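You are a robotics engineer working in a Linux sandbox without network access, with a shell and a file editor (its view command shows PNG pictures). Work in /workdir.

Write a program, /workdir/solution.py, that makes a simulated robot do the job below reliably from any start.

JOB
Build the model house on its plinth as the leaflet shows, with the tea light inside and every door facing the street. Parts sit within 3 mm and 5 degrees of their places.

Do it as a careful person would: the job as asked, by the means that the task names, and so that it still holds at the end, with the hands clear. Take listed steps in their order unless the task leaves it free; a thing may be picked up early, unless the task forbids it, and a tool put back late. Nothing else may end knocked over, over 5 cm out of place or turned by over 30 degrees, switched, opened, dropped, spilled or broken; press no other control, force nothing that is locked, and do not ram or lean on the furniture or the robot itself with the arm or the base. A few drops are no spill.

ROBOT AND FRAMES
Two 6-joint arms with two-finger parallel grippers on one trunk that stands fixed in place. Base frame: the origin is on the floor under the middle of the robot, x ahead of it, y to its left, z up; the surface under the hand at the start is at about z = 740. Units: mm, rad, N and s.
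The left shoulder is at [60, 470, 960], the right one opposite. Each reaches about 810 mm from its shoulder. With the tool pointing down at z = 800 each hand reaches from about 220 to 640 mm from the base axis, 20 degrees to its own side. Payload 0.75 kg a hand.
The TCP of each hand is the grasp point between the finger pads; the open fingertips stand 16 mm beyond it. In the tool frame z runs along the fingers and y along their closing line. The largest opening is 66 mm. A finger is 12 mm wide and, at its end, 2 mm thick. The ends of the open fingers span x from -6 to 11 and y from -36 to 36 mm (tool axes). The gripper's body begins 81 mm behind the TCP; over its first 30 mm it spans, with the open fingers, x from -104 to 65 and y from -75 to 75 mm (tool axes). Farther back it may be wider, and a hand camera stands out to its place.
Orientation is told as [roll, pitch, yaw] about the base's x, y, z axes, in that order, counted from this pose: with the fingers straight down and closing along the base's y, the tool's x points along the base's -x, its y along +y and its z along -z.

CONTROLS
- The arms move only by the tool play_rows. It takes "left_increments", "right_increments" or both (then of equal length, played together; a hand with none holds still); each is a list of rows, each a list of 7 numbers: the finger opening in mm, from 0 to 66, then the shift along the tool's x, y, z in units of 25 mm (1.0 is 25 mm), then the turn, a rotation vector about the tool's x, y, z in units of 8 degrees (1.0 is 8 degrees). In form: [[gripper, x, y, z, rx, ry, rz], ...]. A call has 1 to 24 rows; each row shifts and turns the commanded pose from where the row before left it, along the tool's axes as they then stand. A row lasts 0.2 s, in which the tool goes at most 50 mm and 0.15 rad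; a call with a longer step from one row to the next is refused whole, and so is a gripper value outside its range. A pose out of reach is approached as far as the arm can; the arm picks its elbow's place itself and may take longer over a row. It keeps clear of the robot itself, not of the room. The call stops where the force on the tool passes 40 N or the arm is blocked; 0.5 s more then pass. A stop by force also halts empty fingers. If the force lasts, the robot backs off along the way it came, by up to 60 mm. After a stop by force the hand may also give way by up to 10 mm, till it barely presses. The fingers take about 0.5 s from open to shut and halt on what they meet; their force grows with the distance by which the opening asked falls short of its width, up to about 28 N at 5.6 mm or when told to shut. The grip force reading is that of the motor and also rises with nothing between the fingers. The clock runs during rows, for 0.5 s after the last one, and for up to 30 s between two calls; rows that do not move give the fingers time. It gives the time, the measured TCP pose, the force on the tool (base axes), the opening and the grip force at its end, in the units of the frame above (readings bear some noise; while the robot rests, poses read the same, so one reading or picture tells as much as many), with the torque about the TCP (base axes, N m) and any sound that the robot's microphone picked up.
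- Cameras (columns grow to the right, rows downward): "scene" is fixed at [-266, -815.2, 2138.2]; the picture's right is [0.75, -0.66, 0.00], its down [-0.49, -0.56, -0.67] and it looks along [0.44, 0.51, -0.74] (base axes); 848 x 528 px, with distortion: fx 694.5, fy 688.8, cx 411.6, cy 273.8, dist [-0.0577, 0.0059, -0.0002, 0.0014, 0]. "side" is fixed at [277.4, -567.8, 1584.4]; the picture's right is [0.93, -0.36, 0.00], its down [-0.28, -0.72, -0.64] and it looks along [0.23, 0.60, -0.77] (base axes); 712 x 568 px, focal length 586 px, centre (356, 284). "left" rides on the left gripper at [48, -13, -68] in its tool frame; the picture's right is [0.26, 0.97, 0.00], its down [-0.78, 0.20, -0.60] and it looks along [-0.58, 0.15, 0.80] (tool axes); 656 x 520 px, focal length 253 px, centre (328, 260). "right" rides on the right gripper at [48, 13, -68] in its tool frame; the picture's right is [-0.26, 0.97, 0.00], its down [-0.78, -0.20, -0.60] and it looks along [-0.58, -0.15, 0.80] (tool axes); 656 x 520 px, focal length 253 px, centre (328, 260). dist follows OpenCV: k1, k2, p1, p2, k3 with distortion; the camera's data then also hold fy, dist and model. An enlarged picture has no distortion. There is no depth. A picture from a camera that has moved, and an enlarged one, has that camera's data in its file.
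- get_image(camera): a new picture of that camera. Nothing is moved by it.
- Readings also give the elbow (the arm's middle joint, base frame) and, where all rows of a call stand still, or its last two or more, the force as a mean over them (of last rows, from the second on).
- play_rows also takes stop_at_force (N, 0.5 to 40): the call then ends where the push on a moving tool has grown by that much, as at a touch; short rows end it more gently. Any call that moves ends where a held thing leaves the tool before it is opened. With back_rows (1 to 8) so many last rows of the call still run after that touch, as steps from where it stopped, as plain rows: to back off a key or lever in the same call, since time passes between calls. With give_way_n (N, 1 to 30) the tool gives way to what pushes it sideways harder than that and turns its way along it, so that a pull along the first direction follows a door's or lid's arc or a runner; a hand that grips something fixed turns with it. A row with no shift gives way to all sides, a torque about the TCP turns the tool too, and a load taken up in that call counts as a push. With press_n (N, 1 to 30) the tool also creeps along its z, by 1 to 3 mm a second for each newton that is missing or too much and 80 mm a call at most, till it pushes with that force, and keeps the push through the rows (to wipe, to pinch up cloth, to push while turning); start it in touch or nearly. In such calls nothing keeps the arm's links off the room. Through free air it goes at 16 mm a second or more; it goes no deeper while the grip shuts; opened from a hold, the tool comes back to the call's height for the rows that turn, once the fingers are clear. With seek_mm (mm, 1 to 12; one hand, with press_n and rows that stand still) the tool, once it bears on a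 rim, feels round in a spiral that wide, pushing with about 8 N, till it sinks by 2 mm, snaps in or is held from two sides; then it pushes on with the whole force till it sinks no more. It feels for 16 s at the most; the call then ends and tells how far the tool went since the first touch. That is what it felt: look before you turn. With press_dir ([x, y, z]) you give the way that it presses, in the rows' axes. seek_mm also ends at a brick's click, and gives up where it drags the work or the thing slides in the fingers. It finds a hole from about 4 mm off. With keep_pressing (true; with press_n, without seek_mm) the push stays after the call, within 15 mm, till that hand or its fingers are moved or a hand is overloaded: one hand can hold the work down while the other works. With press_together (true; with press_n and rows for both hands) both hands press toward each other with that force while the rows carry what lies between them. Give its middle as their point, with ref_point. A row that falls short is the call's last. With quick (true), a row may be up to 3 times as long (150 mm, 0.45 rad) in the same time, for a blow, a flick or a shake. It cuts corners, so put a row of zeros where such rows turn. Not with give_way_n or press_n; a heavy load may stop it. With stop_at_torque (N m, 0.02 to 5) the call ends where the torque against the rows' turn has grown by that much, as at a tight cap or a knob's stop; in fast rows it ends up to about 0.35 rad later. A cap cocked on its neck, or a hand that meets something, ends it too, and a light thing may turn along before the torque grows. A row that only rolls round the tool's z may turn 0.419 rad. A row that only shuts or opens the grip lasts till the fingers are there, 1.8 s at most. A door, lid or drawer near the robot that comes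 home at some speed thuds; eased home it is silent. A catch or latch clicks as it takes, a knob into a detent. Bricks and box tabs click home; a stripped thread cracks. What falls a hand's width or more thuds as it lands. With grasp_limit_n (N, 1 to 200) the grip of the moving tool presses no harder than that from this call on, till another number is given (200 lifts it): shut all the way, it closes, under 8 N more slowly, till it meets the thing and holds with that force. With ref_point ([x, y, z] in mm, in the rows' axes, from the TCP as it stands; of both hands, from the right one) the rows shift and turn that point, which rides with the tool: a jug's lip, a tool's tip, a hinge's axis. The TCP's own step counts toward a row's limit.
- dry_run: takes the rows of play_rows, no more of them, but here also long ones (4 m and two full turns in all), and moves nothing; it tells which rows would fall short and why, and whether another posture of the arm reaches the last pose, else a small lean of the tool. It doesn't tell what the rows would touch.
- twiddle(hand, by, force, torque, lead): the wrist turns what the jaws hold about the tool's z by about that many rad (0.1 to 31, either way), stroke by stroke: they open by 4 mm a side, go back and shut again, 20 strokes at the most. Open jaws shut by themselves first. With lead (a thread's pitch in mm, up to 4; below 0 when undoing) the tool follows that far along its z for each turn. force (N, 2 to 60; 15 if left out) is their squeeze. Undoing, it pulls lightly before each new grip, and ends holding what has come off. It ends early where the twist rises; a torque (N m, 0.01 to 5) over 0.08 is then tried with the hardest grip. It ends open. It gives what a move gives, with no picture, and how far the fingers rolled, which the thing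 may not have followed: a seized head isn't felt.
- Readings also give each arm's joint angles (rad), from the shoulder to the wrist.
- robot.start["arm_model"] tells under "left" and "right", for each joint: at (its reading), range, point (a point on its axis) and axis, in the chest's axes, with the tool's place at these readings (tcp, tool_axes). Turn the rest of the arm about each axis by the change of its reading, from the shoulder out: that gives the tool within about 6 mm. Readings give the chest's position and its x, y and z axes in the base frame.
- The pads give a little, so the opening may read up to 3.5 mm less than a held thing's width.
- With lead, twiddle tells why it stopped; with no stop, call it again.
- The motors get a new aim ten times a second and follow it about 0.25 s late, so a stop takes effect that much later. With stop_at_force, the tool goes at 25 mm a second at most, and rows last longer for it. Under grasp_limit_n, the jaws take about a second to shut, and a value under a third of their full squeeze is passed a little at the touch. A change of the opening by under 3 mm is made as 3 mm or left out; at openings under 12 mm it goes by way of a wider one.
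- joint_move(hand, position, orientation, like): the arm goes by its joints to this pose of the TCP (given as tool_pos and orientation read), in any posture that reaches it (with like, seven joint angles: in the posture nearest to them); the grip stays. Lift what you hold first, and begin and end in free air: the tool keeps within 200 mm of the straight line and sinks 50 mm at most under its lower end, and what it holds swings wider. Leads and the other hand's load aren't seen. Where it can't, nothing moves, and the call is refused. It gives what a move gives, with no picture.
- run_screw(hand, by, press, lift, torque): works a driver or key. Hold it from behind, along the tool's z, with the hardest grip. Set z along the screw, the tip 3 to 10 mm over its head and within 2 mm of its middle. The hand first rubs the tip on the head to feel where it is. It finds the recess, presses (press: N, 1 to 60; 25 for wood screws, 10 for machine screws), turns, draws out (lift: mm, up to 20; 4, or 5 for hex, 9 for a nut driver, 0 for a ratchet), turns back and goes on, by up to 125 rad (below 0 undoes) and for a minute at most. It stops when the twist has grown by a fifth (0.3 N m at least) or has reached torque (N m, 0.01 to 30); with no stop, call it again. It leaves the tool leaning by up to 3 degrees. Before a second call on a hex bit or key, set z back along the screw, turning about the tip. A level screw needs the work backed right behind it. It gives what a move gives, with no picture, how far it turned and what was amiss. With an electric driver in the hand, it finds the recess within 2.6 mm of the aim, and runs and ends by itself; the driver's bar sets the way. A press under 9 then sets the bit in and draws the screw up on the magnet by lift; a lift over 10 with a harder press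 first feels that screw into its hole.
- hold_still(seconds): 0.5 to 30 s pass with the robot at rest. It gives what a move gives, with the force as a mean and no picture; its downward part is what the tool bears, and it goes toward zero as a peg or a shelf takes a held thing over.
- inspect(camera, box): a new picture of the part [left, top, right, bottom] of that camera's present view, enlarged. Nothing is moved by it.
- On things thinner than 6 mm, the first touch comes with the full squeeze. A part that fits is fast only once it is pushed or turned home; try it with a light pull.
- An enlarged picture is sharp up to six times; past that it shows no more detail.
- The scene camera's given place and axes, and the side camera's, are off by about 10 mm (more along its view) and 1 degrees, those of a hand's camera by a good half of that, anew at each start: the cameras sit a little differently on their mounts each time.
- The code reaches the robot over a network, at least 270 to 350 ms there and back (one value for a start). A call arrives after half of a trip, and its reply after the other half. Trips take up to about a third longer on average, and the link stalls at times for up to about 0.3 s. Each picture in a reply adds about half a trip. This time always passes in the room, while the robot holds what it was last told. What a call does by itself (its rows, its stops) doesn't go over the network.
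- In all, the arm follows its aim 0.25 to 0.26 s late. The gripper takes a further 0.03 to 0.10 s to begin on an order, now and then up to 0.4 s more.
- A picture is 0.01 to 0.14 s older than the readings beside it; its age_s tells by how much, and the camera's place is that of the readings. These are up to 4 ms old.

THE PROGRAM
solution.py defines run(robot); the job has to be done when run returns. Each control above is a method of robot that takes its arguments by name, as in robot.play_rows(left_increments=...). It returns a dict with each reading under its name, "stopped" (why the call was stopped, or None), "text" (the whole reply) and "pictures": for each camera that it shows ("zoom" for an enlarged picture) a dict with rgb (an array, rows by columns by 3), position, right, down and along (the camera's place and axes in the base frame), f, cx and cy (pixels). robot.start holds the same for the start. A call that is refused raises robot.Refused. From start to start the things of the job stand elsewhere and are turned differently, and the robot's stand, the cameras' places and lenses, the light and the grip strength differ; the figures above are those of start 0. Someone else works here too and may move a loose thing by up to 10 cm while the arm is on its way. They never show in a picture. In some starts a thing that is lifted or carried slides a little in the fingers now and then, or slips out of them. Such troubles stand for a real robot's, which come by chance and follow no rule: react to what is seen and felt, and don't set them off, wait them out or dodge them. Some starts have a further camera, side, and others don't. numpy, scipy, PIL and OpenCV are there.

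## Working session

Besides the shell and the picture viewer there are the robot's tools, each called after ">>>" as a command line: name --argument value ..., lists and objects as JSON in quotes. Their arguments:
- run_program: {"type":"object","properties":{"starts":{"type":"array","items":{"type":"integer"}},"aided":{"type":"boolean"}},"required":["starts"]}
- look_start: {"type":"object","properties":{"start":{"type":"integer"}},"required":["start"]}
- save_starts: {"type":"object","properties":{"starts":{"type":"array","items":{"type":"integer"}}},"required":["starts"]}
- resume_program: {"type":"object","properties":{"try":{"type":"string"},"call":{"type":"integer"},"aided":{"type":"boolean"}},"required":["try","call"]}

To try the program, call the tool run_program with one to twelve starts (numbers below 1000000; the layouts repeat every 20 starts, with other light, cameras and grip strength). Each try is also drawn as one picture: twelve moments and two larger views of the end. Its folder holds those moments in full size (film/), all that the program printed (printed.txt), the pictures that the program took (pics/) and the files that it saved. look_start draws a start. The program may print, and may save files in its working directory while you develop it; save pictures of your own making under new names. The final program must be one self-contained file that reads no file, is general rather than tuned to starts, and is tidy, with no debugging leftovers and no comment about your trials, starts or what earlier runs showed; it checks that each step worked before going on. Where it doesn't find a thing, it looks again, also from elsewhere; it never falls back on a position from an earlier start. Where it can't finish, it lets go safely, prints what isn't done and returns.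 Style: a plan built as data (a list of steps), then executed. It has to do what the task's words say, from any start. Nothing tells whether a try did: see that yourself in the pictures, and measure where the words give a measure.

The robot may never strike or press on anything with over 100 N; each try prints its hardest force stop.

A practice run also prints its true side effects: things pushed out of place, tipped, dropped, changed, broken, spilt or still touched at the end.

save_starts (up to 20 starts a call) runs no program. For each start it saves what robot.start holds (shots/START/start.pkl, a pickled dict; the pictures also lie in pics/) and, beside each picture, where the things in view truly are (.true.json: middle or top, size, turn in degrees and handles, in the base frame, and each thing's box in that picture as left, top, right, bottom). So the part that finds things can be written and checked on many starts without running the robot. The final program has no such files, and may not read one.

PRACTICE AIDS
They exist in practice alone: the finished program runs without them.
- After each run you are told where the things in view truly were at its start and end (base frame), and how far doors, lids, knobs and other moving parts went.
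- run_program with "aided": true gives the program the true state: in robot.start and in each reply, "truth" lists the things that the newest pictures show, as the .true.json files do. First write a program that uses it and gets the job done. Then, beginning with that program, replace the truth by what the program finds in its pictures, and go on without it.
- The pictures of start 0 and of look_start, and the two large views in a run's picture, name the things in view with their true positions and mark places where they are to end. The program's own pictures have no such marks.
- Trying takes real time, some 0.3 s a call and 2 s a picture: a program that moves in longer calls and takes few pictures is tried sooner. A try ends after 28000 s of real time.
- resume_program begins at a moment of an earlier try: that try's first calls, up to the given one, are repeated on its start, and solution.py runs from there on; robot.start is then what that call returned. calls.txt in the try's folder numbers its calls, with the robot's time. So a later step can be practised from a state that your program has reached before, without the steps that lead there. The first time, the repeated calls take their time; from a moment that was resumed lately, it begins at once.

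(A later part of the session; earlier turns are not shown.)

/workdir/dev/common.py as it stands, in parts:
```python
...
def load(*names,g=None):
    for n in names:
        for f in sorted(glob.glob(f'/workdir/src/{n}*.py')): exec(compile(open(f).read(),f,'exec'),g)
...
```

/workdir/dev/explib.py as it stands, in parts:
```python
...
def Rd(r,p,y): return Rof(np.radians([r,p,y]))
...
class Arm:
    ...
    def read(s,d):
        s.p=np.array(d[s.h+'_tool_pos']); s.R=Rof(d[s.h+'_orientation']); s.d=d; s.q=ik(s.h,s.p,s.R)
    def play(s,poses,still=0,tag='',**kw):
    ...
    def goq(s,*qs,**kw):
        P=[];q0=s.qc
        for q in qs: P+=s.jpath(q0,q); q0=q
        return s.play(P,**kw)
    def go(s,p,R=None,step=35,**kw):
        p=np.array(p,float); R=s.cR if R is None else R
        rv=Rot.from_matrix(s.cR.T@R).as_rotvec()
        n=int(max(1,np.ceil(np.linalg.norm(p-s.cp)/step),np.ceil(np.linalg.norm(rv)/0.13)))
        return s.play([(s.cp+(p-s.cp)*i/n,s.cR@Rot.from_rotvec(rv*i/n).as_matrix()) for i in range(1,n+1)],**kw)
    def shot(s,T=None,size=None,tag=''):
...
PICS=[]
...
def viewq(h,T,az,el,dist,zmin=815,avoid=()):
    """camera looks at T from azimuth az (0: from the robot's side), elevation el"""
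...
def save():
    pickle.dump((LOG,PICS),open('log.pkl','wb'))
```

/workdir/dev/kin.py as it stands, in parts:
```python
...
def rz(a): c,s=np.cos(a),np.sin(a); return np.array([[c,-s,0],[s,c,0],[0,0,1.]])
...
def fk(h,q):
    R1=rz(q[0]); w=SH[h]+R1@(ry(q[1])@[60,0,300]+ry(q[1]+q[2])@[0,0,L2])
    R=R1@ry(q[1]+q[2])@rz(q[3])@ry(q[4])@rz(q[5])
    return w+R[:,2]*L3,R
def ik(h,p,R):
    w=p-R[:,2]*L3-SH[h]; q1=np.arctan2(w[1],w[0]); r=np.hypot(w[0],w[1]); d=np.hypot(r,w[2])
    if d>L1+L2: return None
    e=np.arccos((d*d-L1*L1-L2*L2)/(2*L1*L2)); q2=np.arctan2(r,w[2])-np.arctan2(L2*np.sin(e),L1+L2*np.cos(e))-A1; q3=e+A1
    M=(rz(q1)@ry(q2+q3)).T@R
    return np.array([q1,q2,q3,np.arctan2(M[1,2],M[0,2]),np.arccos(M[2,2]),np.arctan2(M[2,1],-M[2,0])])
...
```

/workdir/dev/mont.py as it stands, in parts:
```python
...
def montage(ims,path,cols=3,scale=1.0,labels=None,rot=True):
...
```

```bash
cd /workdir; cat dev/explib.py; cat solution.py | head -80; cat dev/c4.py; cat dev/common.py; cat dev/mont.py
```

```text
import numpy as np
from scipy.spatial.transform import Rotation as Rot
import pickle, json
R0=np.diag([-1.,1,-1])
def Rof(o): return Rot.from_euler('xyz',o).as_matrix()@R0
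def Rd(r,p,y): return Rof(np.radians([r,p,y]))
QLO=np.array([-3.0,-1.78,0.33,-3.0,-1.8,-3.0]); QHI=np.array([3.0,1.2,3.05,3.0,2.15,3.0])
def camtool(h):
    s=1 if h=='right' else -1
    along=np.array([-0.58,-0.15*s,0.80]); right=np.array([-0.26*s,0.97,0]); along/=np.linalg.norm(along)
    right-=along*(right@along); right/=np.linalg.norm(right)
    return np.array([48,13*s,-68.]),np.column_stack([right,np.cross(along,right),along])
LOG=[]
class Arm:
    def __init__(s,robot,hand):
        s.r=robot; s.h=hand; s.read(robot.start); s.cp=s.p.copy(); s.cR=s.R.copy(); s.g=66; s.qc=ik(hand,s.p,s.R)
    def read(s,d):
        s.p=np.array(d[s.h+'_tool_pos']); s.R=Rof(d[s.h+'_orientation']); s.d=d; s.q=ik(s.h,s.p,s.R)
    def play(s,poses,still=0,tag='',**kw):
        rows=[]
        for p,R in poses:
            rows.append([s.g,*(s.cR.T@(p-s.cp)/25),*(Rot.from_matrix(s.cR.T@R).as_rotvec()/np.radians(8))]); s.cp,s.cR=p,R
        rows+=[[s.g,0,0,0,0,0,0]]*still
        for i in range(0,len(rows),24):
            d=s.r.play_rows(**{s.h+'_increments':[[float(v) for v in r] for r in rows[i:i+24]]},**kw)
        s.read(d); s.qc=ik(s.h,s.cp,s.cR)
        print(s.h,tag,s.cp.round(1),'e',(1000*(s.q-s.qc)).round(1),(s.p-s.cp).round(1),d['stopped'] or '','REACH' if 'out of reach' in d['text'] else '')
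        LOG.append(dict(h=s.h,cp=s.cp,cR=s.cR,qc=s.qc,q=s.q,tag=tag,d={k:v for k,v in d.items() if k!='pictures'}))
        return d
    def jpath(s,q0,q1,step=35):
        n=1
        while True:
            P=[fk(s.h,q0+(q1-q0)*i/n) for i in range(n+1)]
            if all(np.linalg.norm(a[0]-b[0])<step and Rot.from_matrix(a[1].T@b[1]).magnitude()<0.13 for a,b in zip(P,P[1:])): return P[1:]
            n+=1
    def goq(s,*qs,**kw):
        P=[];q0=s.qc
        for q in qs: P+=s.jpath(q0,q); q0=q
        return s.play(P,**kw)
    def go(s,p,R=None,step=35,**kw):
        p=np.array(p,float); R=s.cR if R is None else R
        rv=Rot.from_matrix(s.cR.T@R).as_rotvec()
        n=int(max(1,np.ceil(np.linalg.norm(p-s.cp)/step),np.ceil(np.linalg.norm(rv)/0.13)))
        return s.play([(s.cp+(p-s.cp)*i/n,s.cR@Rot.from_rotvec(rv*i/n).as_matrix()) for i in range(1,n+1)],**kw)
    def shot(s,T=None,size=None,tag=''):
        if T is None: d=s.r.get_image(camera=s.h); pic=d['pictures'][s.h]
        else:
            c,C=camtool(s.h); v=(s.R@C).T@(np.array(T)-s.p-s.R@c); u=np.array([328,260])+253.4*v[:2]/v[2]
            w=min(656,size*253.4/v[2]); hh=w*520/656
            l=int(np.clip(u[0]-w/2,0,656-w)); t=int(np.clip(u[1]-hh/2,0,520-hh))
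            d=s.r.inspect(camera=s.h,box=[l,t,l+int(w),t+int(hh)]); pic=d['pictures']['zoom']
        PICS.append(dict(h=s.h,tag=tag,pic=pic,q=s.q,qc=s.qc,p=s.p,R=s.R,opening=s.d[s.h+'_opening'],n=len(LOG)))
        return pic
PICS=[]
GP=np.array([[x,y,z] for x in(-104,65) for y in(-75,75) for z in(-81,-130)]+[[0,36,16],[0,-36,16],[60,0,-55]],float)
def viewq(h,T,az,el,dist,zmin=815,avoid=()):
    """camera looks at T from azimuth az (0: from the robot's side), elevation el"""
    c,C=camtool(h); best=None
    a=rz(np.radians(az))@np.array([np.cos(np.radians(el)),0,-np.sin(np.radians(el))])
    for up in (0,10,20,30):
      for roll in range(-180,180,15):
        r=rz(np.radians(az))@np.array([0,1.,0]); Rc=np.column_stack([r,np.cross(a,r),a])@rz(np.radians(roll))@rx(np.radians(-up))
        R=Rc@C.T; p=np.array(T)-a*dist-R@c; q=ik(h,p,R)
        if q is None or (q<QLO).any() or (q>QHI).any() or abs(q[3])>1.4 or q[4]<0.3: continue
        G=p+GP@R.T
        if G[:,2].min()<zmin or G[:,0].max()>730: continue
        if any(np.linalg.norm(G[:,:2]-v[:2],axis=1)[G[:,2]<v[2]].min(initial=999)<v[3] for v in avoid): continue
        cost=abs(roll-(15 if h=='left' else -15))+up*2
        if best is None or cost<best[0]: best=(cost,q)
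    return None if best is None else best[1]
def save():
    pickle.dump((LOG,PICS),open('log.pkl','wb'))
import numpy as np
from scipy.spatial.transform import Rotation as Rot
def rz(a): c,s=np.cos(a),np.sin(a); return np.array([[c,-s,0],[s,c,0],[0,0,1.]])
def ry(a): c,s=np.cos(a),np.sin(a); return np.array([[c,0,s],[0,1.,0],[-s,0,c]])
def rx(a): c,s=np.cos(a),np.sin(a); return np.array([[1.,0,0],[0,c,-s],[0,s,c]])
SH={'left':np.array([60,470,960.]),'right':np.array([60,-470,960.])}
L1=np.hypot(300,60); A1=np.arctan2(60,300); L2=300.; L3=199.75
def fk(h,q):
    R1=rz(q[0]); w=SH[h]+R1@(ry(q[1])@[60,0,300]+ry(q[1]+q[2])@[0,0,L2])
    R=R1@ry(q[1]+q[2])@rz(q[3])@ry(q[4])@rz(q[5])
    return w+R[:,2]*L3,R
def ik(h,p,R):
    w=p-R[:,2]*L3-SH[h]; q1=np.arctan2(w[1],w[0]); r=np.hypot(w[0],w[1]); d=np.hypot(r,w[2])
    if d>L1+L2: return None
    e=np.arccos((d*d-L1*L1-L2*L2)/(2*L1*L2)); q2=np.arctan2(r,w[2])-np.arctan2(L2*np.sin(e),L1+L2*np.cos(e))-A1; q3=e+A1
    M=(rz(q1)@ry(q2+q3)).T@R
    return np.array([q1,q2,q3,np.arctan2(M[1,2],M[0,2]),np.arccos(M[2,2]),np.arctan2(M[2,1],-M[2,0])])
def qread(h,d):
    q=np.array(d[h+'_joint angles'])[[0,1,3,4,5,6]]
    return q*([-1,1,1,-1,1,-1] if h=='left' else 1)
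import pickle, json
R0=np.diag([-1.,1,-1])
def Rof(o): return Rot.from_euler('xyz',o).as_matrix()@R0
def Rd(r,p,y): return Rof(np.radians([r,p,y]))
QLO=np.array([-3.0,-1.78,0.33,-3.0,-1.8,-3.0]); QHI=np.array([3.0,1.2,3.05,3.0,2.15,3.0])
def camtool(h):
    s=1 if h=='right' else -1
    along=np.array([-0.58,-0.15*s,0.80]); right=np.array([-0.26*s,0.97,0]); along/=np.linalg.norm(along)
    right-=along*(right@along); right/=np.linalg.norm(right)
    return np.array([48,13*s,-68.]),np.column_stack([right,np.cross(along,right),along])
LOG=[]
class Arm:
    def __init__(s,robot,hand):
        s.r=robot; s.h=hand; s.read(robot.start); s.cp=s.p.copy(); s.cR=s.R.copy(); s.g=66; s.qc=ik(hand,s.p,s.R)
    def read(s,d):
        s.p=np.array(d[s.h+'_tool_pos']); s.R=Rof(d[s.h+'_orientation']); s.d=d; s.q=ik(s.h,s.p,s.R)
    def play(s,poses,still=0,tag='',**kw):
        rows=[]
        for p,R in poses:
            rows.append([s.g,*(s.cR.T@(p-s.cp)/25),*(Rot.from_matrix(s.cR.T@R).as_rotvec()/np.radians(8))]); s.cp,s.cR=p,R
        rows+=[[s.g,0,0,0,0,0,0]]*still
        for i in range(0,len(rows),24):
            d=s.r.play_rows(**{s.h+'_increments':[[float(v) for v in r] for r in rows[i:i+24]]},**kw)
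        s.read(d); s.qc=ik(s.h,s.cp,s.cR)
        print(s.h,tag,s.cp.round(1),'e',(1000*(s.q-s.qc)).round(1),(s.p-s.cp).round(1),d['stopped'] or '','REACH' if 'out of reach' in d['text'] else '')
        LOG.append(dict(h=s.h,cp=s.cp,cR=s.cR,qc=s.qc,q=s.q,tag=tag,d={k:v for k,v in d.items() if k!='pictures'}))
        return d
    def jpath(s,q0,q1,step=35):
        n=1
        while True:
            P=[fk(s.h,q0+(q1-q0)*i/n) for i in range(n+1)]
            if all(np.linalg.norm(a[0]-b[0])<step and Rot.from_matrix(a[1].T@b[1]).magnitude()<0.13 for a,b in zip(P,P[1:])): return P[1:]
            n+=1
    def goq(s,*qs,**kw):
        P=[];q0=s.qc
        for q in qs: P+=s.jpath(q0,q); q0=q
        return s.play(P,**kw)
    def go(s,p,R=None,step=35,**kw):
        p=np.array(p,float); R=s.cR if R is None else R
        rv=Rot.from_matrix(s.cR.T@R).as_rotvec()
        n=int(max(1,np.ceil(np.linalg.norm(p-s.cp)/step),np.ceil(np.linalg.norm(rv)/0.13)))
        return s.play([(s.cp+(p-s.cp)*i/n,s.cR@Rot.from_rotvec(rv*i/n).as_matrix()) for i in range(1,n+1)],**kw)
    def shot(s,T=None,size=None,tag=''):
        if T is None: d=s.r.get_image(camera=s.h); pic=d['pictures'][s.h]
        else:
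            c,C=camtool(s.h); v=(s.R@C).T@(np.array(T)-s.p-s.R@c); u=np.array([328,260])+253.4*v[:2]/v[2]
            w=min(656,size*253.4/v[2]); hh=w*520/656
            l=int(np.clip(u[0]-w/2,0,656-w)); t=int(np.clip(u[1]-hh/2,0,520-hh))
            d=s.r.inspect(camera=s.h,box=[l,t,l+int(w),t+int(hh)]); pic=d['pictures']['zoom']
        PICS.append(dict(h=s.h,tag=tag,pic=pic,q=s.q,qc=s.qc,p=s.p,R=s.R,opening=s.d[s.h+'_opening'],n=len(LOG)))
        return pic
PICS=[]
GP=np.array([[x,y,z] for x in(-104,65) for y in(-75,75) for z in(-81,-130)]+[[0,36,16],[0,-36,16],[60,0,-55]],float)
def viewq(h,T,az,el,dist,zmin=815,avoid=()):
    """camera looks at T from azimuth az (0: from the robot's side), elevation el"""
    c,C=camtool(h); best=None
    a=rz(np.radians(az))@np.array([np.cos(np.radians(el)),0,-np.sin(np.radians(el))])
    for up in (0,10,20,30):
      for roll in range(-180,180,15):
        r=rz(np.radians(az))@np.array([0,1.,0]); Rc=np.column_stack([r,np.cross(a,r),a])@rz(np.radians(roll))@rx(np.radians(-up))
from common import *
load('a_',g=globals())
from kin import *
from scipy.optimize import least_squares
res=pickle.load(open('dev/cal.pkl','rb')); M=pickle.load(open('dev/mount.pkl','rb'))
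def torques(h,q):
    R1=rz(q[0]); e=R1@ry(q[1])@[60,0,300]; w=e+R1@ry(q[1]+q[2])@[0,0,300]
    Rf=R1@ry(q[1]+q[2]); R5=Rf@rz(q[3]); R=R5@ry(q[4])@rz(q[5]); g=w+R[:,2]*100
    ms=[(0.8,e*0.6),(0.7,(e+w)/2),(0.9,g)]; dn=np.array([0,0,-1.])
    t=lambda o,ax,k: sum(m*np.cross(c-o,dn)@ax for m,c in ms[k:])/1000
    return np.array([0,t(0*e,R1[:,1],0),t(e,R1[:,1],1),t(w,Rf[:,2],2),t(w,R5[:,1],2),0])
def model(h,x,q,mode):
    dq=x[:6]*1e-3+x[12:18]*1e-3*torques(h,q)
    T=frame(*fk(h,q+dq))@nudged(M[h],np.r_[x[6:9],x[9:12]*1e-3])
    B=shift(*SH[h])@nudged(np.eye(4),np.r_[x[18:21],x[21:24]*1e-3])@shift(*-SH[h])
    return B@T
for mode,prior in (('off',[50]*6+[8]*3+[15]*3+[1e-3]*6+[1e-3]*6),('flex',[50]*6+[8]*3+[15]*3+[100]*6+[1e-3]*6),('flex+base',[50]*6+[8]*3+[15]*3+[100]*6+[3]*3+[10]*3)):
  print(mode)
  for (s,h),out in res.items():
    out=[o for o in out[:21] if o['sup']>0.75]
    Q=[]
    for o in out:
        T=o['cam']@inv(M[h]); Q.append(ik(h,T[:3,3],T[:3,:3]))
    out=[o for o,q in zip(out,Q) if q is not None]; Q=[q for q in Q if q is not None]
    E=lambda x: np.array([gap(o['true'],model(h,x,q,mode)) for o,q in zip(out,Q)])
    r=least_squares(lambda x: np.r_[(E(x)/spread(0.5,0.1)).ravel(),x/prior],np.zeros(24),loss='soft_l1')
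    e=E(r.x); x=r.x
    print(s,h[0],'rms',e[:,:3].std(0),e[:,3:].std(0)/DEG,'off',x[:6].round(0),'mnt',x[6:9].round(1),x[9:12].round(0),*(['flex',x[13:17].round(0)] if mode!='off' else []),*(['base',x[18:].round(1)] if mode=='flex+base' else []))
import sys,glob,pickle,json,time
sys.path.insert(0,'/workdir/dev')
def load(*names,g=None):
    for n in names:
        for f in sorted(glob.glob(f'/workdir/src/{n}*.py')): exec(compile(open(f).read(),f,'exec'),g)
from mont import montage
import numpy as np, cv2
np.set_printoptions(precision=2,suppress=True,linewidth=200)
def campose(pic):
    U,_,V=np.linalg.svd(np.column_stack([pic['right'],pic['down'],pic['along']])); T=np.eye(4); T[:3,:3]=U@V; T[:3,3]=pic['position']; return T
def draw(view,outs,k=1):
    im=cv2.resize(view.rgb,None,fx=k,fy=k,interpolation=cv2.INTER_CUBIC) if k!=1 else view.rgb.copy()
    for o in outs:
        if o.view is not view: continue
        sup=getattr(o,'support',np.ones(len(o.index)))
        for u,s in zip(o.place(),sup):
            u=(u+0.5)*k-0.5
            cv2.circle(im,(int(round(u[0]*16)),int(round(u[1]*16))),18,(0,255,0) if s>0.5 else (255,0,255),-1,cv2.LINE_AA,4)
    return im
import numpy as np, cv2
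def montage(ims,path,cols=3,scale=1.0,labels=None,rot=True):
    out=[]
    for i,im in enumerate(ims):
        im=np.ascontiguousarray(im[::-1,::-1] if rot else im)
        if scale!=1: im=cv2.resize(im,None,fx=scale,fy=scale,interpolation=cv2.INTER_AREA if scale<1 else cv2.INTER_CUBIC)
        else: im=im.copy()
        if labels: cv2.putText(im,str(labels[i]),(4,16),0,0.55,(255,255,0),1,cv2.LINE_AA)
        out.append(im)
    H=max(i.shape[0] for i in out); W=max(i.shape[1] for i in out)
    M=np.zeros((H*((len(out)+cols-1)//cols),W*cols,3),np.uint8)
    for i,im in enumerate(out): M[i//cols*H:i//cols*H+im.shape[0],i%cols*W:i%cols*W+im.shape[1]]=im
    cv2.imwrite(path,M[...,::-1])
```

```bash
cd /workdir; ls pics start0/pics; ls runs/005_start0 runs/004_start0; cat dev/e2.py dev/e3.py; cat dev/fitdims.py dev/f2.py dev/c1.py
```

```text
pics:
all_side.png
leaf0.png
m1.png
m2.png
m3.png
m4.png
m5.png
m6.png
o.png

start0/pics:
000_left.json
000_left.png
000_right.json
000_right.png
000_scene.json
000_scene.png
000_side.json
000_side.png
runs/004_start0:
calls.txt
film
film.png
log.pkl
pics
printed.txt
solution.py

runs/005_start0:
calls.txt
film
film.png
log.pkl
out.txt
pics
printed.txt
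solution.py
def run(robot):
    A={h:Arm(robot,h) for h in('left','right')}
    home={h:ik(h,np.array([330,s*330,1000.]),Rd(0,0,0)) for h,s in(('left',1),('right',-1))}
    for h in A: A[h].goq(home[h])
    jobs=[('right','plinth',[555,-22,770],200,230),('right','floor',[601,-172,755],150,200),('right','roof',[513,-350,758],130,200),('right','hut',[467,-161,770],110,190),
          ('right','tank',[488,-262,770],110,190),('right','lamp',[623,-347,810],190,220),
          ('left','plinth',[555,-22,770],200,230),('left','shop',[574,116,771],140,200),('left','teal',[603,218,771],140,200),('left','pink',[654,324,771],140,200),
          ('left','trough',[494,228,763],100,180),('left','tea',[468,336,766],100,180)]
    last=None
    for h,name,T,size,dist in jobs:
        a=A[h]
        if last and last!=h: A[last].goq(home[last])
        last=h; s=1 if h=='right' else -1
        for az,el in ((0,85),(-5*s,40),(45*s,30),(90*s,40),(-50*s,55)):
            q=viewq(h,T,az,el,dist,avoid=[np.array([623,-347,900,110])])
            if q is None: print('no view',name,az,el); continue
            lift=lambda q: q+np.array([0,-0.25,0,0,0,0])
            a.goq(lift(a.qc),lift(q),q,still=2,tag=name)
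            a.shot(T,size,tag=f'{name}_{az}_{el}')
    save()
def run(robot):
    import builtins
    A={h:Arm(robot,h) for h in('left','right')}
    out=open('out.txt','w'); globals()['print']=lambda *a: builtins.print(*a,file=out)
    home={h:ik(h,np.array([330,s*330,1000.]),Rd(0,0,0)) for h,s in(('left',1),('right',-1))}
    for h in A: A[h].goq(home[h])
    rng=np.random.default_rng(int(robot.start['left_tool_pos'][0]*10)); T=np.array([548,-22,766.])
    for h,s in(('left',1),('right',-1)):
        a=A[h]; c,C=camtool(h)
        for g in (66,44,22,0):
            a.g=g; a.play([],still=3); a.shot(tag=f'fingers_{g}')
        a.g=66
        Q=[]
        while len(Q)<20:
            p=np.array([rng.uniform(280,620),s*rng.uniform(-20,380),rng.uniform(850,990)])
            az=np.arctan2(*(p-SH[h])[1::-1])+rng.normal()*0.9
            R=rz(az)@ry(-rng.uniform(0,0.85))@rz(rng.normal()*0.6)@R0; q=ik(h,p,R)
            if q is None or (q<QLO).any() or (q>QHI).any() or abs(q[3])>1.4 or q[4]<0.3: continue
            G=p+GP@R.T
            if G[:,2].min()<(895 if s*p[1]>180 else 830) or G[:,0].max()>730: continue
            v=(R@C).T@(T-p-R@c); u=253.4*v[:2]/v[2]
            if v[2]<50 or np.linalg.norm(v)>420 or not((abs(u[0])<220 and -190<u[1]<-100) or (abs(u[0])<30 and -190<u[1]<60)): continue
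            Q.append(q)
        order=[min(range(len(Q)),key=lambda i:np.linalg.norm(Q[i]-a.qc))]
        while len(order)<len(Q): order.append(min((i for i in range(len(Q)) if i not in order),key=lambda i:np.linalg.norm(Q[i]-Q[order[-1]])))
        lift=lambda q: q+np.array([0,-0.12,0,0,0,0])
        for i in order:
            a.goq(lift(a.qc),lift(Q[i]),Q[i],still=2); a.shot(T,240,tag='cal')
        q=viewq(h,T+[-20,0,0],0,45,200); a.goq(lift(a.qc),lift(q),q,still=2)
        for j in range(6):
            for sg in(1,-1):
                dq=np.zeros(6); dq[j]=sg*0.05
                a.goq(q+dq,q,still=2); a.shot(T,240,tag=f'back_{j}_{sg}')
        a.goq(lift(q),home[h])
    save(); out.close()
from common import *
load('a_','b_','c_',g=globals())
def fitdims(build,P,views,poses,fixed=(),iters=4,reach0=8,show=None,prior=1.0,finest=0.15):
    """poses: per view body pose (initial)"""
    P=dict(P); keys=[k for k in P if k not in fixed]
    bodies=[Body(None,p) for p in poses]
    for it in range(iters):
        sh=build(P); outs=[]
        for v,b in zip(views,bodies):
            b.shape=sh; b.believe(spread(20,10)); outs+=fit([v],[b],reach=reach0 if it==0 else 0.8,finest=max(finest,[0.6,0.4,0.25,0.15][min(it,3)]))
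        D=[]
        for k in keys:
            s2=build({**P,k:P[k]+1e-5})
            D.append((s2.points-sh.points)/1e-5 if s2.points.shape==sh.points.shape else 0*sh.points)
        D=np.array(D); n=len(keys); H=np.eye(n+6*len(outs))*1e-6; H[:n,:n]+=np.eye(n)/prior**2; g=np.zeros(len(H))
        for i,o in enumerate(outs):
            S=o.slopes(); J=np.zeros((len(S),len(H)))
            J[:,:n]=np.einsum('knd,nd->nk',D[:,o.index],S@o.body.pose[:3,:3])
            J[:,n+6*i:n+6*i+6]=np.hstack([S,np.cross(o.points-o.body.pose[:3,3],S)])
            W=J.T*(o.support/o.widths**2); H+=W@J; g+=W@o.misses
        C=np.linalg.inv(H); st=C@g
        if it<iters-1:
            for k,d in zip(keys,st): P[k]+=d*1.2
    print(' '.join(f'{k}={P[k]:.2f}({np.sqrt(C[i,i]):.2f})' for i,k in enumerate(keys)))
    print('support',np.array([o.support.mean() for o in outs]),'rms px',np.array([np.sqrt(np.average(o.misses**2,weights=o.support)) for o in outs]))
    if show: montage([draw(v,outs) for v in views],show[0],3,show[1])
    return P,bodies,outs
def coarse(view,body,rng=25,rot=(0,),others=()):
    """exhaustive image shift search, for offline initialisation"""
    t=view.tones(2.0); gx=cv2.Sobel(t,cv2.CV_32F,1,0); gy=cv2.Sobel(t,cv2.CV_32F,0,1)
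    best=(-1,None); p0=body.pose
    maps=[]
    for a in np.arange(8)*np.pi/8:
        m=np.linalg.norm(gx*np.cos(a)+gy*np.sin(a),axis=2); maps.append(m/(m+0.25))
    maps=np.array(maps); maps-=maps.mean(0)*0.8
    c=apply(p0,body.shape.middle); ray=unit(c-view.pose[:3,3]); dist=np.linalg.norm(c-view.pose[:3,3])
    for r in rot:
      for dz in (-9,-6,-3,0,3,6,9):
        A=shift(*(c+ray*dz))@nudged(np.eye(4),np.r_[0,0,0,ray*r*DEG])@shift(*-c)
        body.pose=A@p0; o=Outline(view,body,[body]); o.search(0.5)
        k=np.round(np.arctan2(o.across[:,1],o.across[:,0])/np.pi*8).astype(int)%8
        R=int(rng*view.f/dist); d=np.arange(-R,R+1,2); u=o.anchors.round().astype(int)
        pm=np.pad(maps,((0,0),(R,R),(R,R))); S=sum(pm[kk,y:y+2*R+1:2,x:x+2*R+1:2] for kk,(x,y) in zip(k,u))/len(k)
        j,i=np.unravel_index(S.argmax(),S.shape)
        if S.max()>best[0]:
            r2=unit(view.pose[:3,:3]@np.r_[(view.project(c)[0]+[d[i],d[j]]-view.centre)/view.f,1]); e=view.pose[:3,3]
            best=(S.max(),shift(*e)@nudged(np.eye(4),np.r_[0,0,0,np.cross(ray,r2)])@shift(*-e)@body.pose)
    body.pose=best[1]; return body.pose
LOG,PICS=pickle.load(open('/workdir/runs/004_start0/log.pkl','rb'))
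def getviews(name): return [View(p['pic'],campose(p['pic'])) for p in PICS if p['tag'].split('_')[0]==name]
from fitdims import *
exec(open('dev/shapes0.py').read())
def at(x,y,z,yaw): return shift(x,y,z)@turn(2,(yaw+90)*DEG)
jobs={'plinth':(plinth_shape,PL,at(548,-22,766,-90),()),'shop':(lambda P:storey_shape(P,'yellow'),SY,at(574,116,748,-90),('L',)),'teal':(storey_shape,ST,at(603,218,748,-90),('L',)),
'pink':(storey_shape,ST,at(654,324,748,-67),('L',)),
'floor':(floor_shape,FL,at(613,-172,748,-90),('z0','W')),'roof':(roof_shape,RF,at(513,-350,748,-90),('z0','L')),'hut':(hut_shape,HT,at(467,-161,748,15),('W',)),
'tank':(tank_shape,TK,at(488,-262,748,-90),('W',)),'trough':(trough_shape,TR,at(494,228,748,-146),('W',)),'tea':(tea_shape,TE,at(468,336,748,0),('r',)),'lamp':(lamp_shape,LP,at(623,-347,750,-90),('z4',))}
ims=[]
for name in sys.argv[1:]:
    f,P,T,fixed=jobs[name]; V=getviews(name); sh=f(P); print('==',name)
    poses=[coarse(v,Body(sh,T),rot=(-4,-2,0,2,4)) for v in V]
    P,B,O=fitdims(f,P,V,poses,fixed,reach0=1.5,iters=4,finest=0.6)
    P,B,O=fitdims(f,P,V,[b.pose for b in B],fixed,reach0=1,iters=8,finest=0.2)
    ims+=[draw(v,O) for v in V[1:4]]
montage(ims,'pics/o.png',3,0.7)
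from fitdims import *
exec(open('dev/shapes0.py').read())
PL.update(sx=22.2,sl=72.2,sw=42.2,sr=15.6,pl=18,ch=1.45)
sh=plinth_shape(PL); T=shift(548,-22,766)
res={}
for s in (0,8,13):
    L,P=pickle.load(open(f'runs/005_start{s}/log.pkl','rb'))
    for h in('left','right'):
        out=[]
        for p in P:
            if p['h']!=h or p['tag'].startswith('fingers'): continue
            v=View(p['pic'],campose(p['pic'])); b=Body(sh,T); coarse(v,b,rng=45,rot=(-5,-2.5,0,2.5,5))
            b.believe(spread(20,10)); fit([v],[b],reach=3,finest=0.8); b.believe(spread(20,10)); o=fit([v],[b],reach=1.5)[0]
            true=T@inv(b.pose)@v.pose
            out.append(dict(tag=p['tag'],q=p['q'],qc=p['qc'],p=p['p'],R=p['R'],cam=v.pose,true=true,sup=o.support.mean(),n=len(o.index),d=L[p['n']-1]['d']))
        res[s,h]=out; print(s,h,np.array([o['sup'] for o in out]))
pickle.dump(res,open('dev/cal.pkl','wb'))
```

View /workdir/start0/pics/000_side.png

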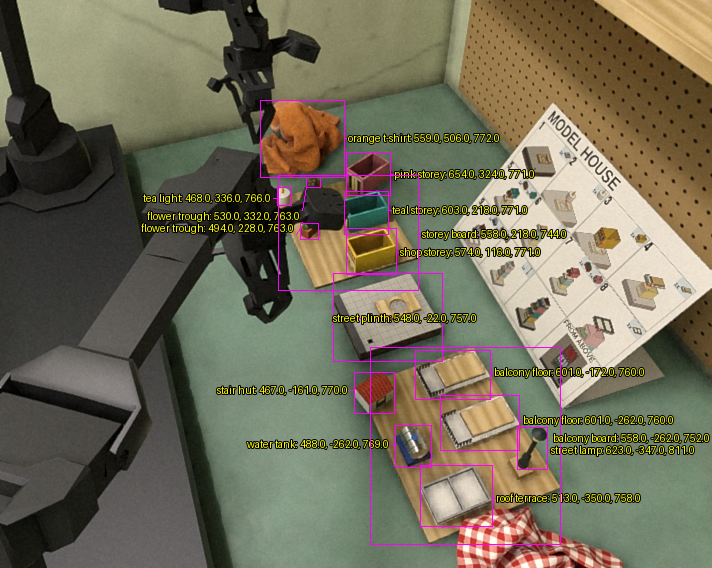

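```bash
cd /workdir; cat > dev/g1.py <<'E'
from common import *
L,P=pickle.load(open('runs/005_start0/log.pkl','rb'))
ims=[p['pic']['rgb'] for p in P if p['tag'].startswith('fingers') and p['h']=='right']
print([(p['tag'],p['opening']) for p in P if p['tag'].startswith('fingers')])
montage(ims,'pics/o.png',2,1.0,rot=False)
E
python3 dev/g1.py; python3 -c "
import pickle
d=pickle.load(open('shots/0/start.pkl','rb'))
print(d.keys()); print(d['text'][:1500])
print({k:v for k,v in d['pictures']['right'].items() if k!='rgb'})
"
```

```text
[('fingers_66', 66.0), ('fingers_44', 44.0), ('fingers_22', 22.0), ('fingers_0', 0.0), ('fingers_66', 66.0), ('fingers_44', 44.0), ('fingers_22', 22.0), ('fingers_0', 0.0)]
dict_keys(['stopped', 'text', 'clock', 'left_tool_pos', 'left_orientation', 'left_contact_force', 'left_moment', 'left_opening', 'left_gripper_force', 'left_joint angles', 'left_elbow', 'right_tool_pos', 'right_orientation', 'right_contact_force', 'right_moment', 'right_opening', 'right_gripper_force', 'right_joint angles', 'right_elbow', 'chest position', 'chest axes', 'pictures', 'arm_model'])
clock: 0.0
left_tool_pos: [412.6, 234.3, 1015.3]
left_orientation: [0.012, 0.018, -0.004]
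left_contact_force: [0.3, 0.0, 0.3]
left_moment: [0.0, -0.02, -0.02]
left_opening: 66.0
left_gripper_force: 0.0
left_joint angles: [0.59, 0.241, 0.0, 1.405, 0.0, 1.518, 0.585]
left_elbow: [167.9, 398.1, 1237.0]
right_tool_pos: [334.4, -111.3, 1008.9]
right_orientation: [-0.018, 0.014, 0.005]
right_contact_force: [-0.4, 0.7, 1.4]
right_moment: [0.01, 0.02, 0.05]
right_opening: 66.0
right_gripper_force: 0.0
right_joint angles: [0.918, 0.342, 0.0, 1.276, 0.0, 1.548, 0.911]
right_elbow: [154.9, -346.1, 1222.8]
chest position: [-0.0, -0.1, 960.1]
chest axes: [[1.0, -0.0002, 0.0], [0.0002, 1.0, 0.0], [0.0, 0.0, 1.0]]
{'position': array([ 287.8,  -97.2, 1076.6]), 'right': array([ 0.2514,  0.9676, -0.0222]), 'down': array([ 0.7859, -0.1907,  0.5883]), 'along': array([ 0.5649, -0.1654, -0.8083]), 'f': 253.4, 'cx': 328.0, 'cy': 260.0, 'age_s': 0.046}
```

View /workdir/pics/o.png

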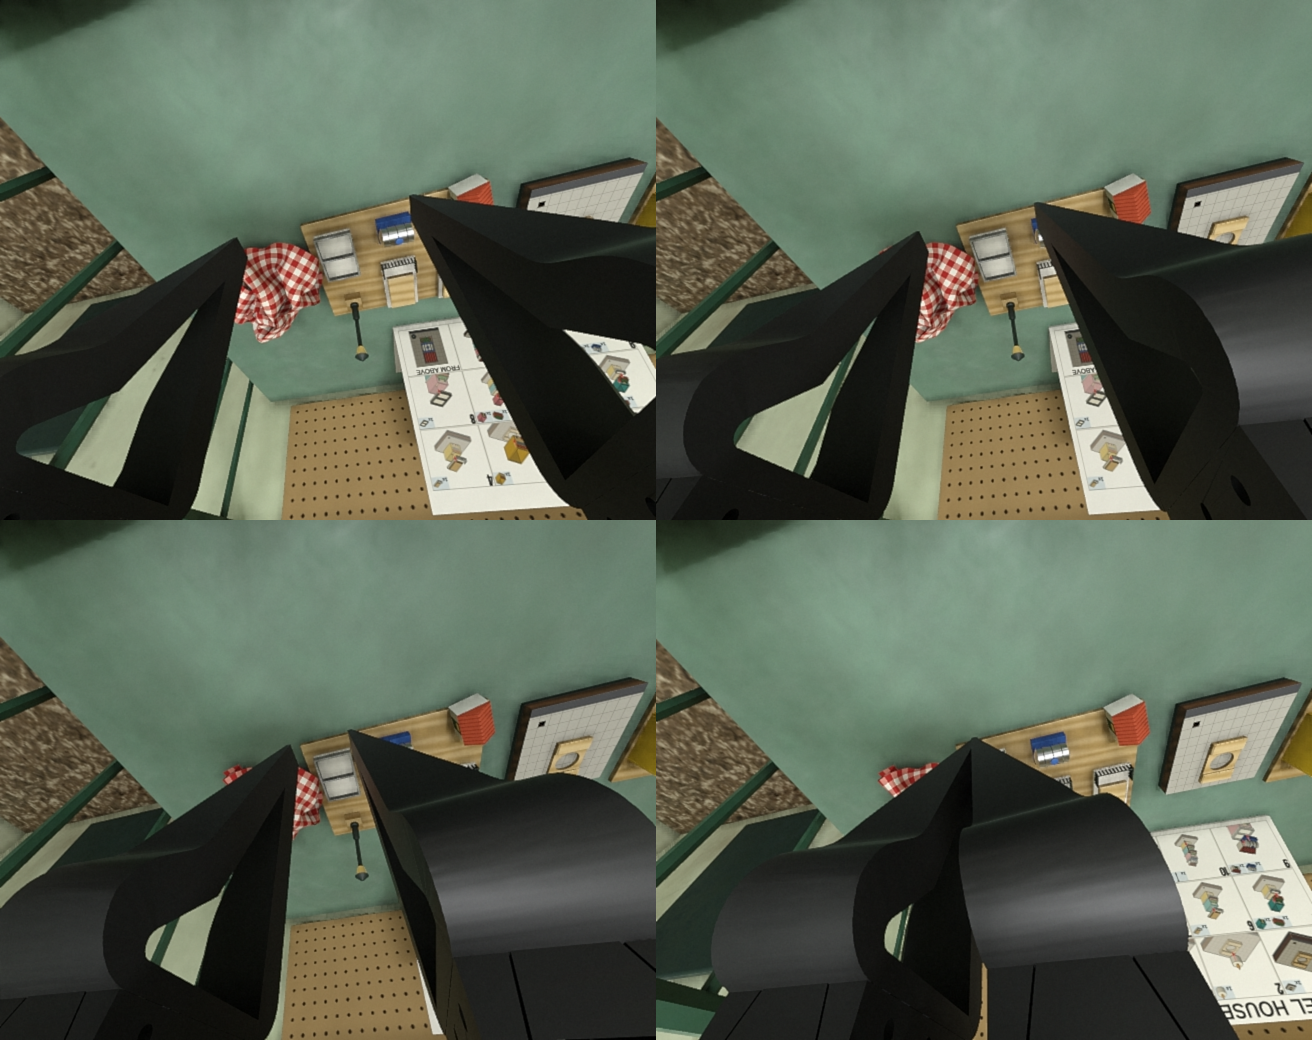

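View /workdir/pics/leaf0.png

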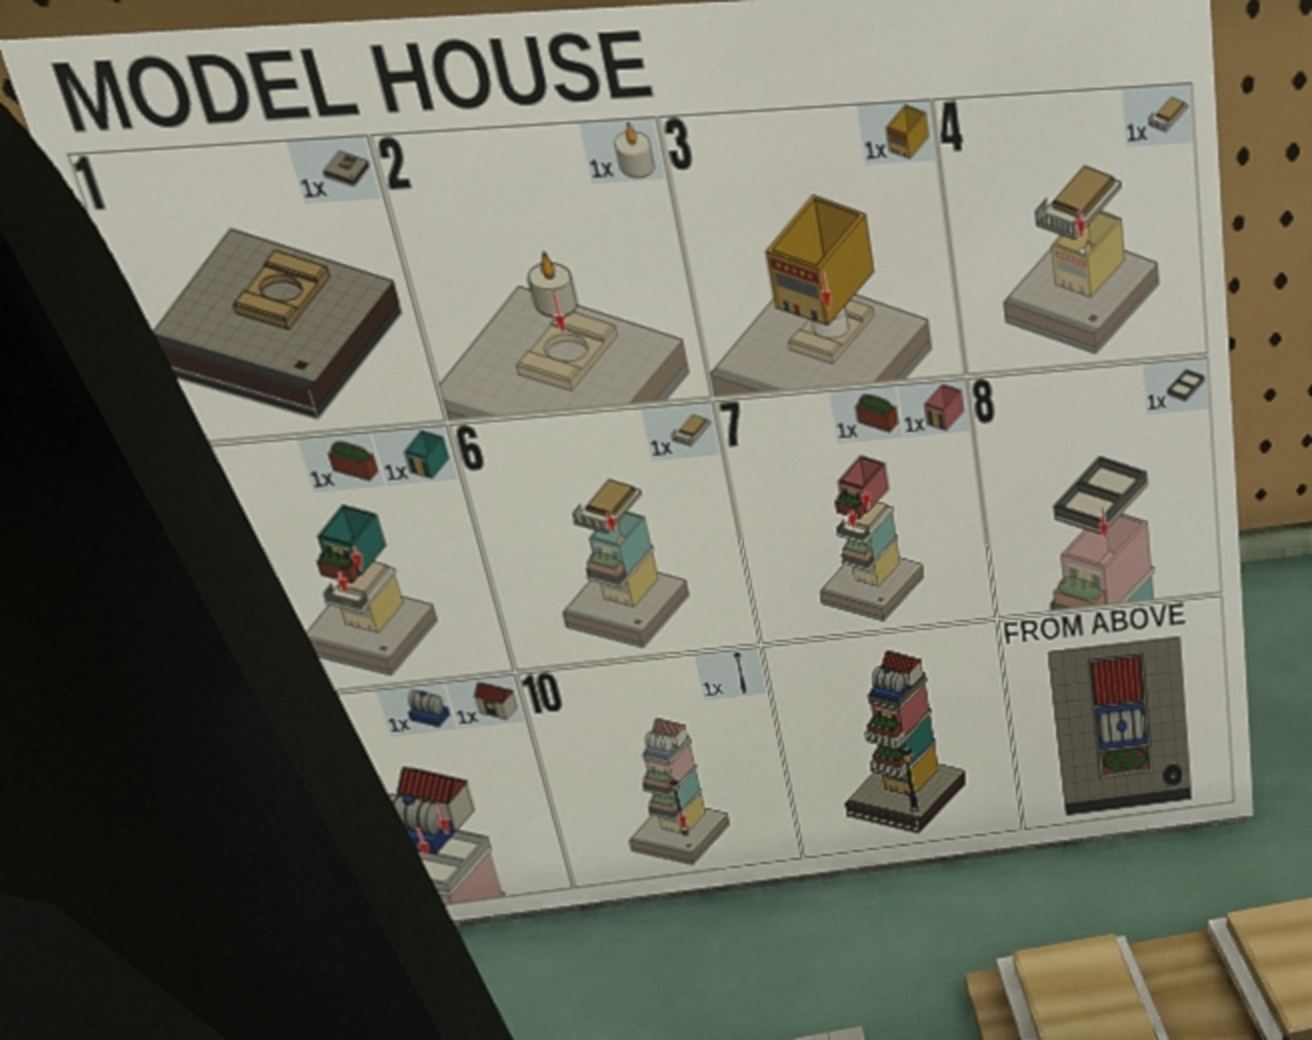

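```bash
cd /workdir; python3 -c "
import pickle,numpy as np
for s in (0,5,13):
    d=pickle.load(open(f'shots/{s}/start.pkl','rb'))
    print(d['chest position'],d['chest axes'])
print(d['arm_model']['right'])
"
cat > dev/e4.py <<'E'
def run(robot):
    import builtins
    A={h:Arm(robot,h) for h in('left','right')}
    out=open('out.txt','w'); globals()['print']=lambda *a: builtins.print(*a,file=out)
    home={h:ik(h,np.array([330,s*330,1000.]),Rd(0,0,0)) for h,s in(('left',1),('right',-1))}
    for h in A: A[h].goq(home[h])
    l,r=A['left'],A['right']
    T=np.array([380,-60,900.])
    q=viewq('left',T+[0,0,60],-75,8,270,zmin=800); l.goq(q,still=2)
    for yaw in (15,60,105,150,195,-30,-75):
        r.goq(ik('right',T,Rd(0,0,yaw)),still=3)
        for g in ((66,0) if yaw in(15,105) else (66,)):
            r.g=g; r.play([],still=4); l.shot(T+[0,0,60],330,tag=f'grip_{yaw}_{g}'); PICS[-1].update(oq=r.q)
        r.g=66
    l.goq(home['left'])
    for flip in (0,1):
        q=ik('right',np.array([555,-22,850.]),Rd(0,-45,0)@rz(np.pi*flip)); print(q)
        r.goq(q+[0,-0.2,0,0,0,0],q,still=3,tag='base'); r.shot(tag=f'place_{flip}')
        if flip: break
        for k in list(range(1,9))+list(range(7,-9,-1))+list(range(-7,1)):
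            r.goq(q+0.003*k*np.array([1,1,-1,1,1,1]),tag=f'ramp_{k}')
        for k in range(3): r.play([],still=5,tag='still')
        p,R=fk('right',q)
        for k in list(range(1,11))+list(range(9,-1,-1)):
            r.go(p-[0,0,2.5*k],R,tag=f'z_{k}')
        r.goq(q+[0,-0.2,0,0,0,0])
    save(); out.close()
E
cat dev/kin.py dev/explib.py dev/e4.py > solution.py; python3 -c "
exec(open('solution.py').read())
print(viewq('left',np.array([380,-60,960.]),-75,8,270,zmin=800))
for yaw in (15,60,105,150,195,-30,-75): print(ik('right',np.array([380,-60,900.]),Rd(0,0,yaw)).round(2))
for flip in (0,1): print(ik('right',np.array([555,-22,850.]),Rd(0,-45,0)@rz(np.pi*flip)))
"
```

```text
[-0.0, -0.1, 960.1] [[1.0, -0.0002, 0.0], [0.0002, 1.0, 0.0], [0.0, 0.0, 1.0]]
[0.1, -0.4, 960.0] [[1.0, 0.0, 0.0], [0.0, 1.0, 0.0], [0.0, 0.0, 1.0]]
[0.1, 0.0, 959.9] [[1.0, 0.0, 0.0], [0.0, 1.0, 0.0], [0.0, 0.0, 1.0]]
{'at': [0.92136, 0.36338, 0.0, 1.12207, 0.00087, 1.6804, 0.91368], 'range': [[-3.05433, 3.05433], [-1.81514, 1.22173], [0.0, 0.0], [0.03491, 3.10669], [-3.05433, 3.05433], [-1.8326, 2.19911], [-3.05433, 3.05433]], 'point': [[60.0, -470.0, -48.0], [60.0, -470.0, 0.0], [60.0, -470.0, 0.0], [158.1, -340.8, 259.3], [278.7, -182.1, 276.3], [338.9, -102.7, 284.8], [337.3, -104.7, 180.1]], 'axis': [[0.0, 0.0, 1.0], [-0.7964, 0.6048, 0.0], [0.0, 0.0, 0.0], [-0.7964, 0.6048, 0.0], [0.6026, 0.7935, 0.0852], [-0.7964, 0.6047, 0.0009], [-0.0153, -0.0188, -0.9997]], 'slides': [False, False, False, False, False, False, False], 'tcp': [335.9, -106.5, 85.1], 'tool_axes': [[-0.9999, -0.0068, 0.0147], [-0.0071, 0.9998, -0.0187], [-0.0146, -0.0188, -0.9997]]}
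[-0.82557128 -0.07019035  2.13337842 -0.61455166  0.33594429  1.39189851]
[0.91 0.64 1.15 0.   1.35 0.65]
[ 0.91  0.64  1.15  0.    1.35 -0.14]
[ 0.91  0.64  1.15  0.    1.35 -0.92]
[ 0.91  0.64  1.15  0.    1.35 -1.71]
[ 0.91  0.64  1.15  0.    1.35 -2.5 ]
[0.91 0.64 1.15 0.   1.35 1.43]
[0.91 0.64 1.15 0.   1.35 2.22]
[ 0.902409    0.98428538  0.87315467 -0.78593387  0.90173141  1.28597518]
[ 0.902409    0.98428538  0.87315467 -0.78593387  0.90173141 -1.85561748]
```

>>> run_program --starts '[0]'

```text
start 0: the program ran to its end; ended at 133 s after 91 calls; force stops 0; side effects: none; picture: runs/006_start0/film.png
truly, at the start (base frame, mm): tea light middle [468.0, 336.0, 766.0], turned 155.0 degrees; shop storey middle [574.0, 116.0, 771.0], turned -90.0 degrees; teal storey middle [603.0, 218.0, 771.0], turned -90.0 degrees; pink storey middle [654.0, 324.0, 771.0], turned -67.0 degrees; flower trough middle [494.0, 228.0, 763.0], turned -146.0 degrees; flower trough middle [530.0, 332.0, 763.0], turned -127.0 degrees; balcony floor middle [601.0, -172.0, 760.0], turned -90.0 degrees; balcony floor middle [601.0, -262.0, 760.0], turned -90.0 degrees; roof terrace middle [513.0, -350.0, 758.0], turned -90.0 degrees; stair hut middle [467.0, -161.0, 770.0], turned 15.0 degrees; water tank middle [488.0, -262.0, 769.0], turned -90.0 degrees; street lamp middle [623.0, -347.0, 811.0], turned -90.0 degrees; storey board middle [558.0, 218.0, 744.0], turned -90.0 degrees; street plinth middle [548.0, -22.0, 757.0], turned -90.0 degrees; balcony board middle [558.0, -262.0, 752.0], turned -90.0 degrees; orange t-shirt middle [559.0, 506.0, 772.0], its own corners (two of the hem, then the upper outer ends) [[563.0, 427.0, 741.0], [555.0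, 499.0, 741.0], [657.0, 555.0, 741.0], [482.0, 451.0, 741.0]], the middle of its top edge [581.0, 590.0, 745.0], 20% lying open
truly, at the end (base frame, mm): tea light middle [468.0, 336.0, 766.0], turned 155.0 degrees; shop storey middle [574.0, 116.0, 771.0], turned -90.0 degrees; teal storey middle [603.0, 218.0, 771.0], turned -90.0 degrees; pink storey middle [654.0, 324.0, 771.0], turned -67.0 degrees; flower trough middle [494.0, 228.0, 763.0], turned -146.0 degrees; flower trough middle [530.0, 332.0, 763.0], turned -127.0 degrees; balcony floor middle [601.0, -172.0, 760.0], turned -90.0 degrees; balcony floor middle [601.0, -262.0, 760.0], turned -90.0 degrees; roof terrace middle [513.0, -350.0, 758.0], turned -90.0 degrees; stair hut middle [467.0, -161.0, 770.0], turned 15.0 degrees; water tank middle [488.0, -262.0, 769.0], turned -90.0 degrees; street lamp middle [623.0, -347.0, 811.0], turned -90.0 degrees; street plinth middle [548.0, -22.0, 757.0], turned -90.0 degrees; storey board middle [558.0, 218.0, 744.0], turned -90.0 degrees; balcony board middle [558.0, -262.0, 752.0], turned -90.0 degrees; model house leaflet middle [847.0, -82.0, 873.0], turned -93.0 degrees
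```

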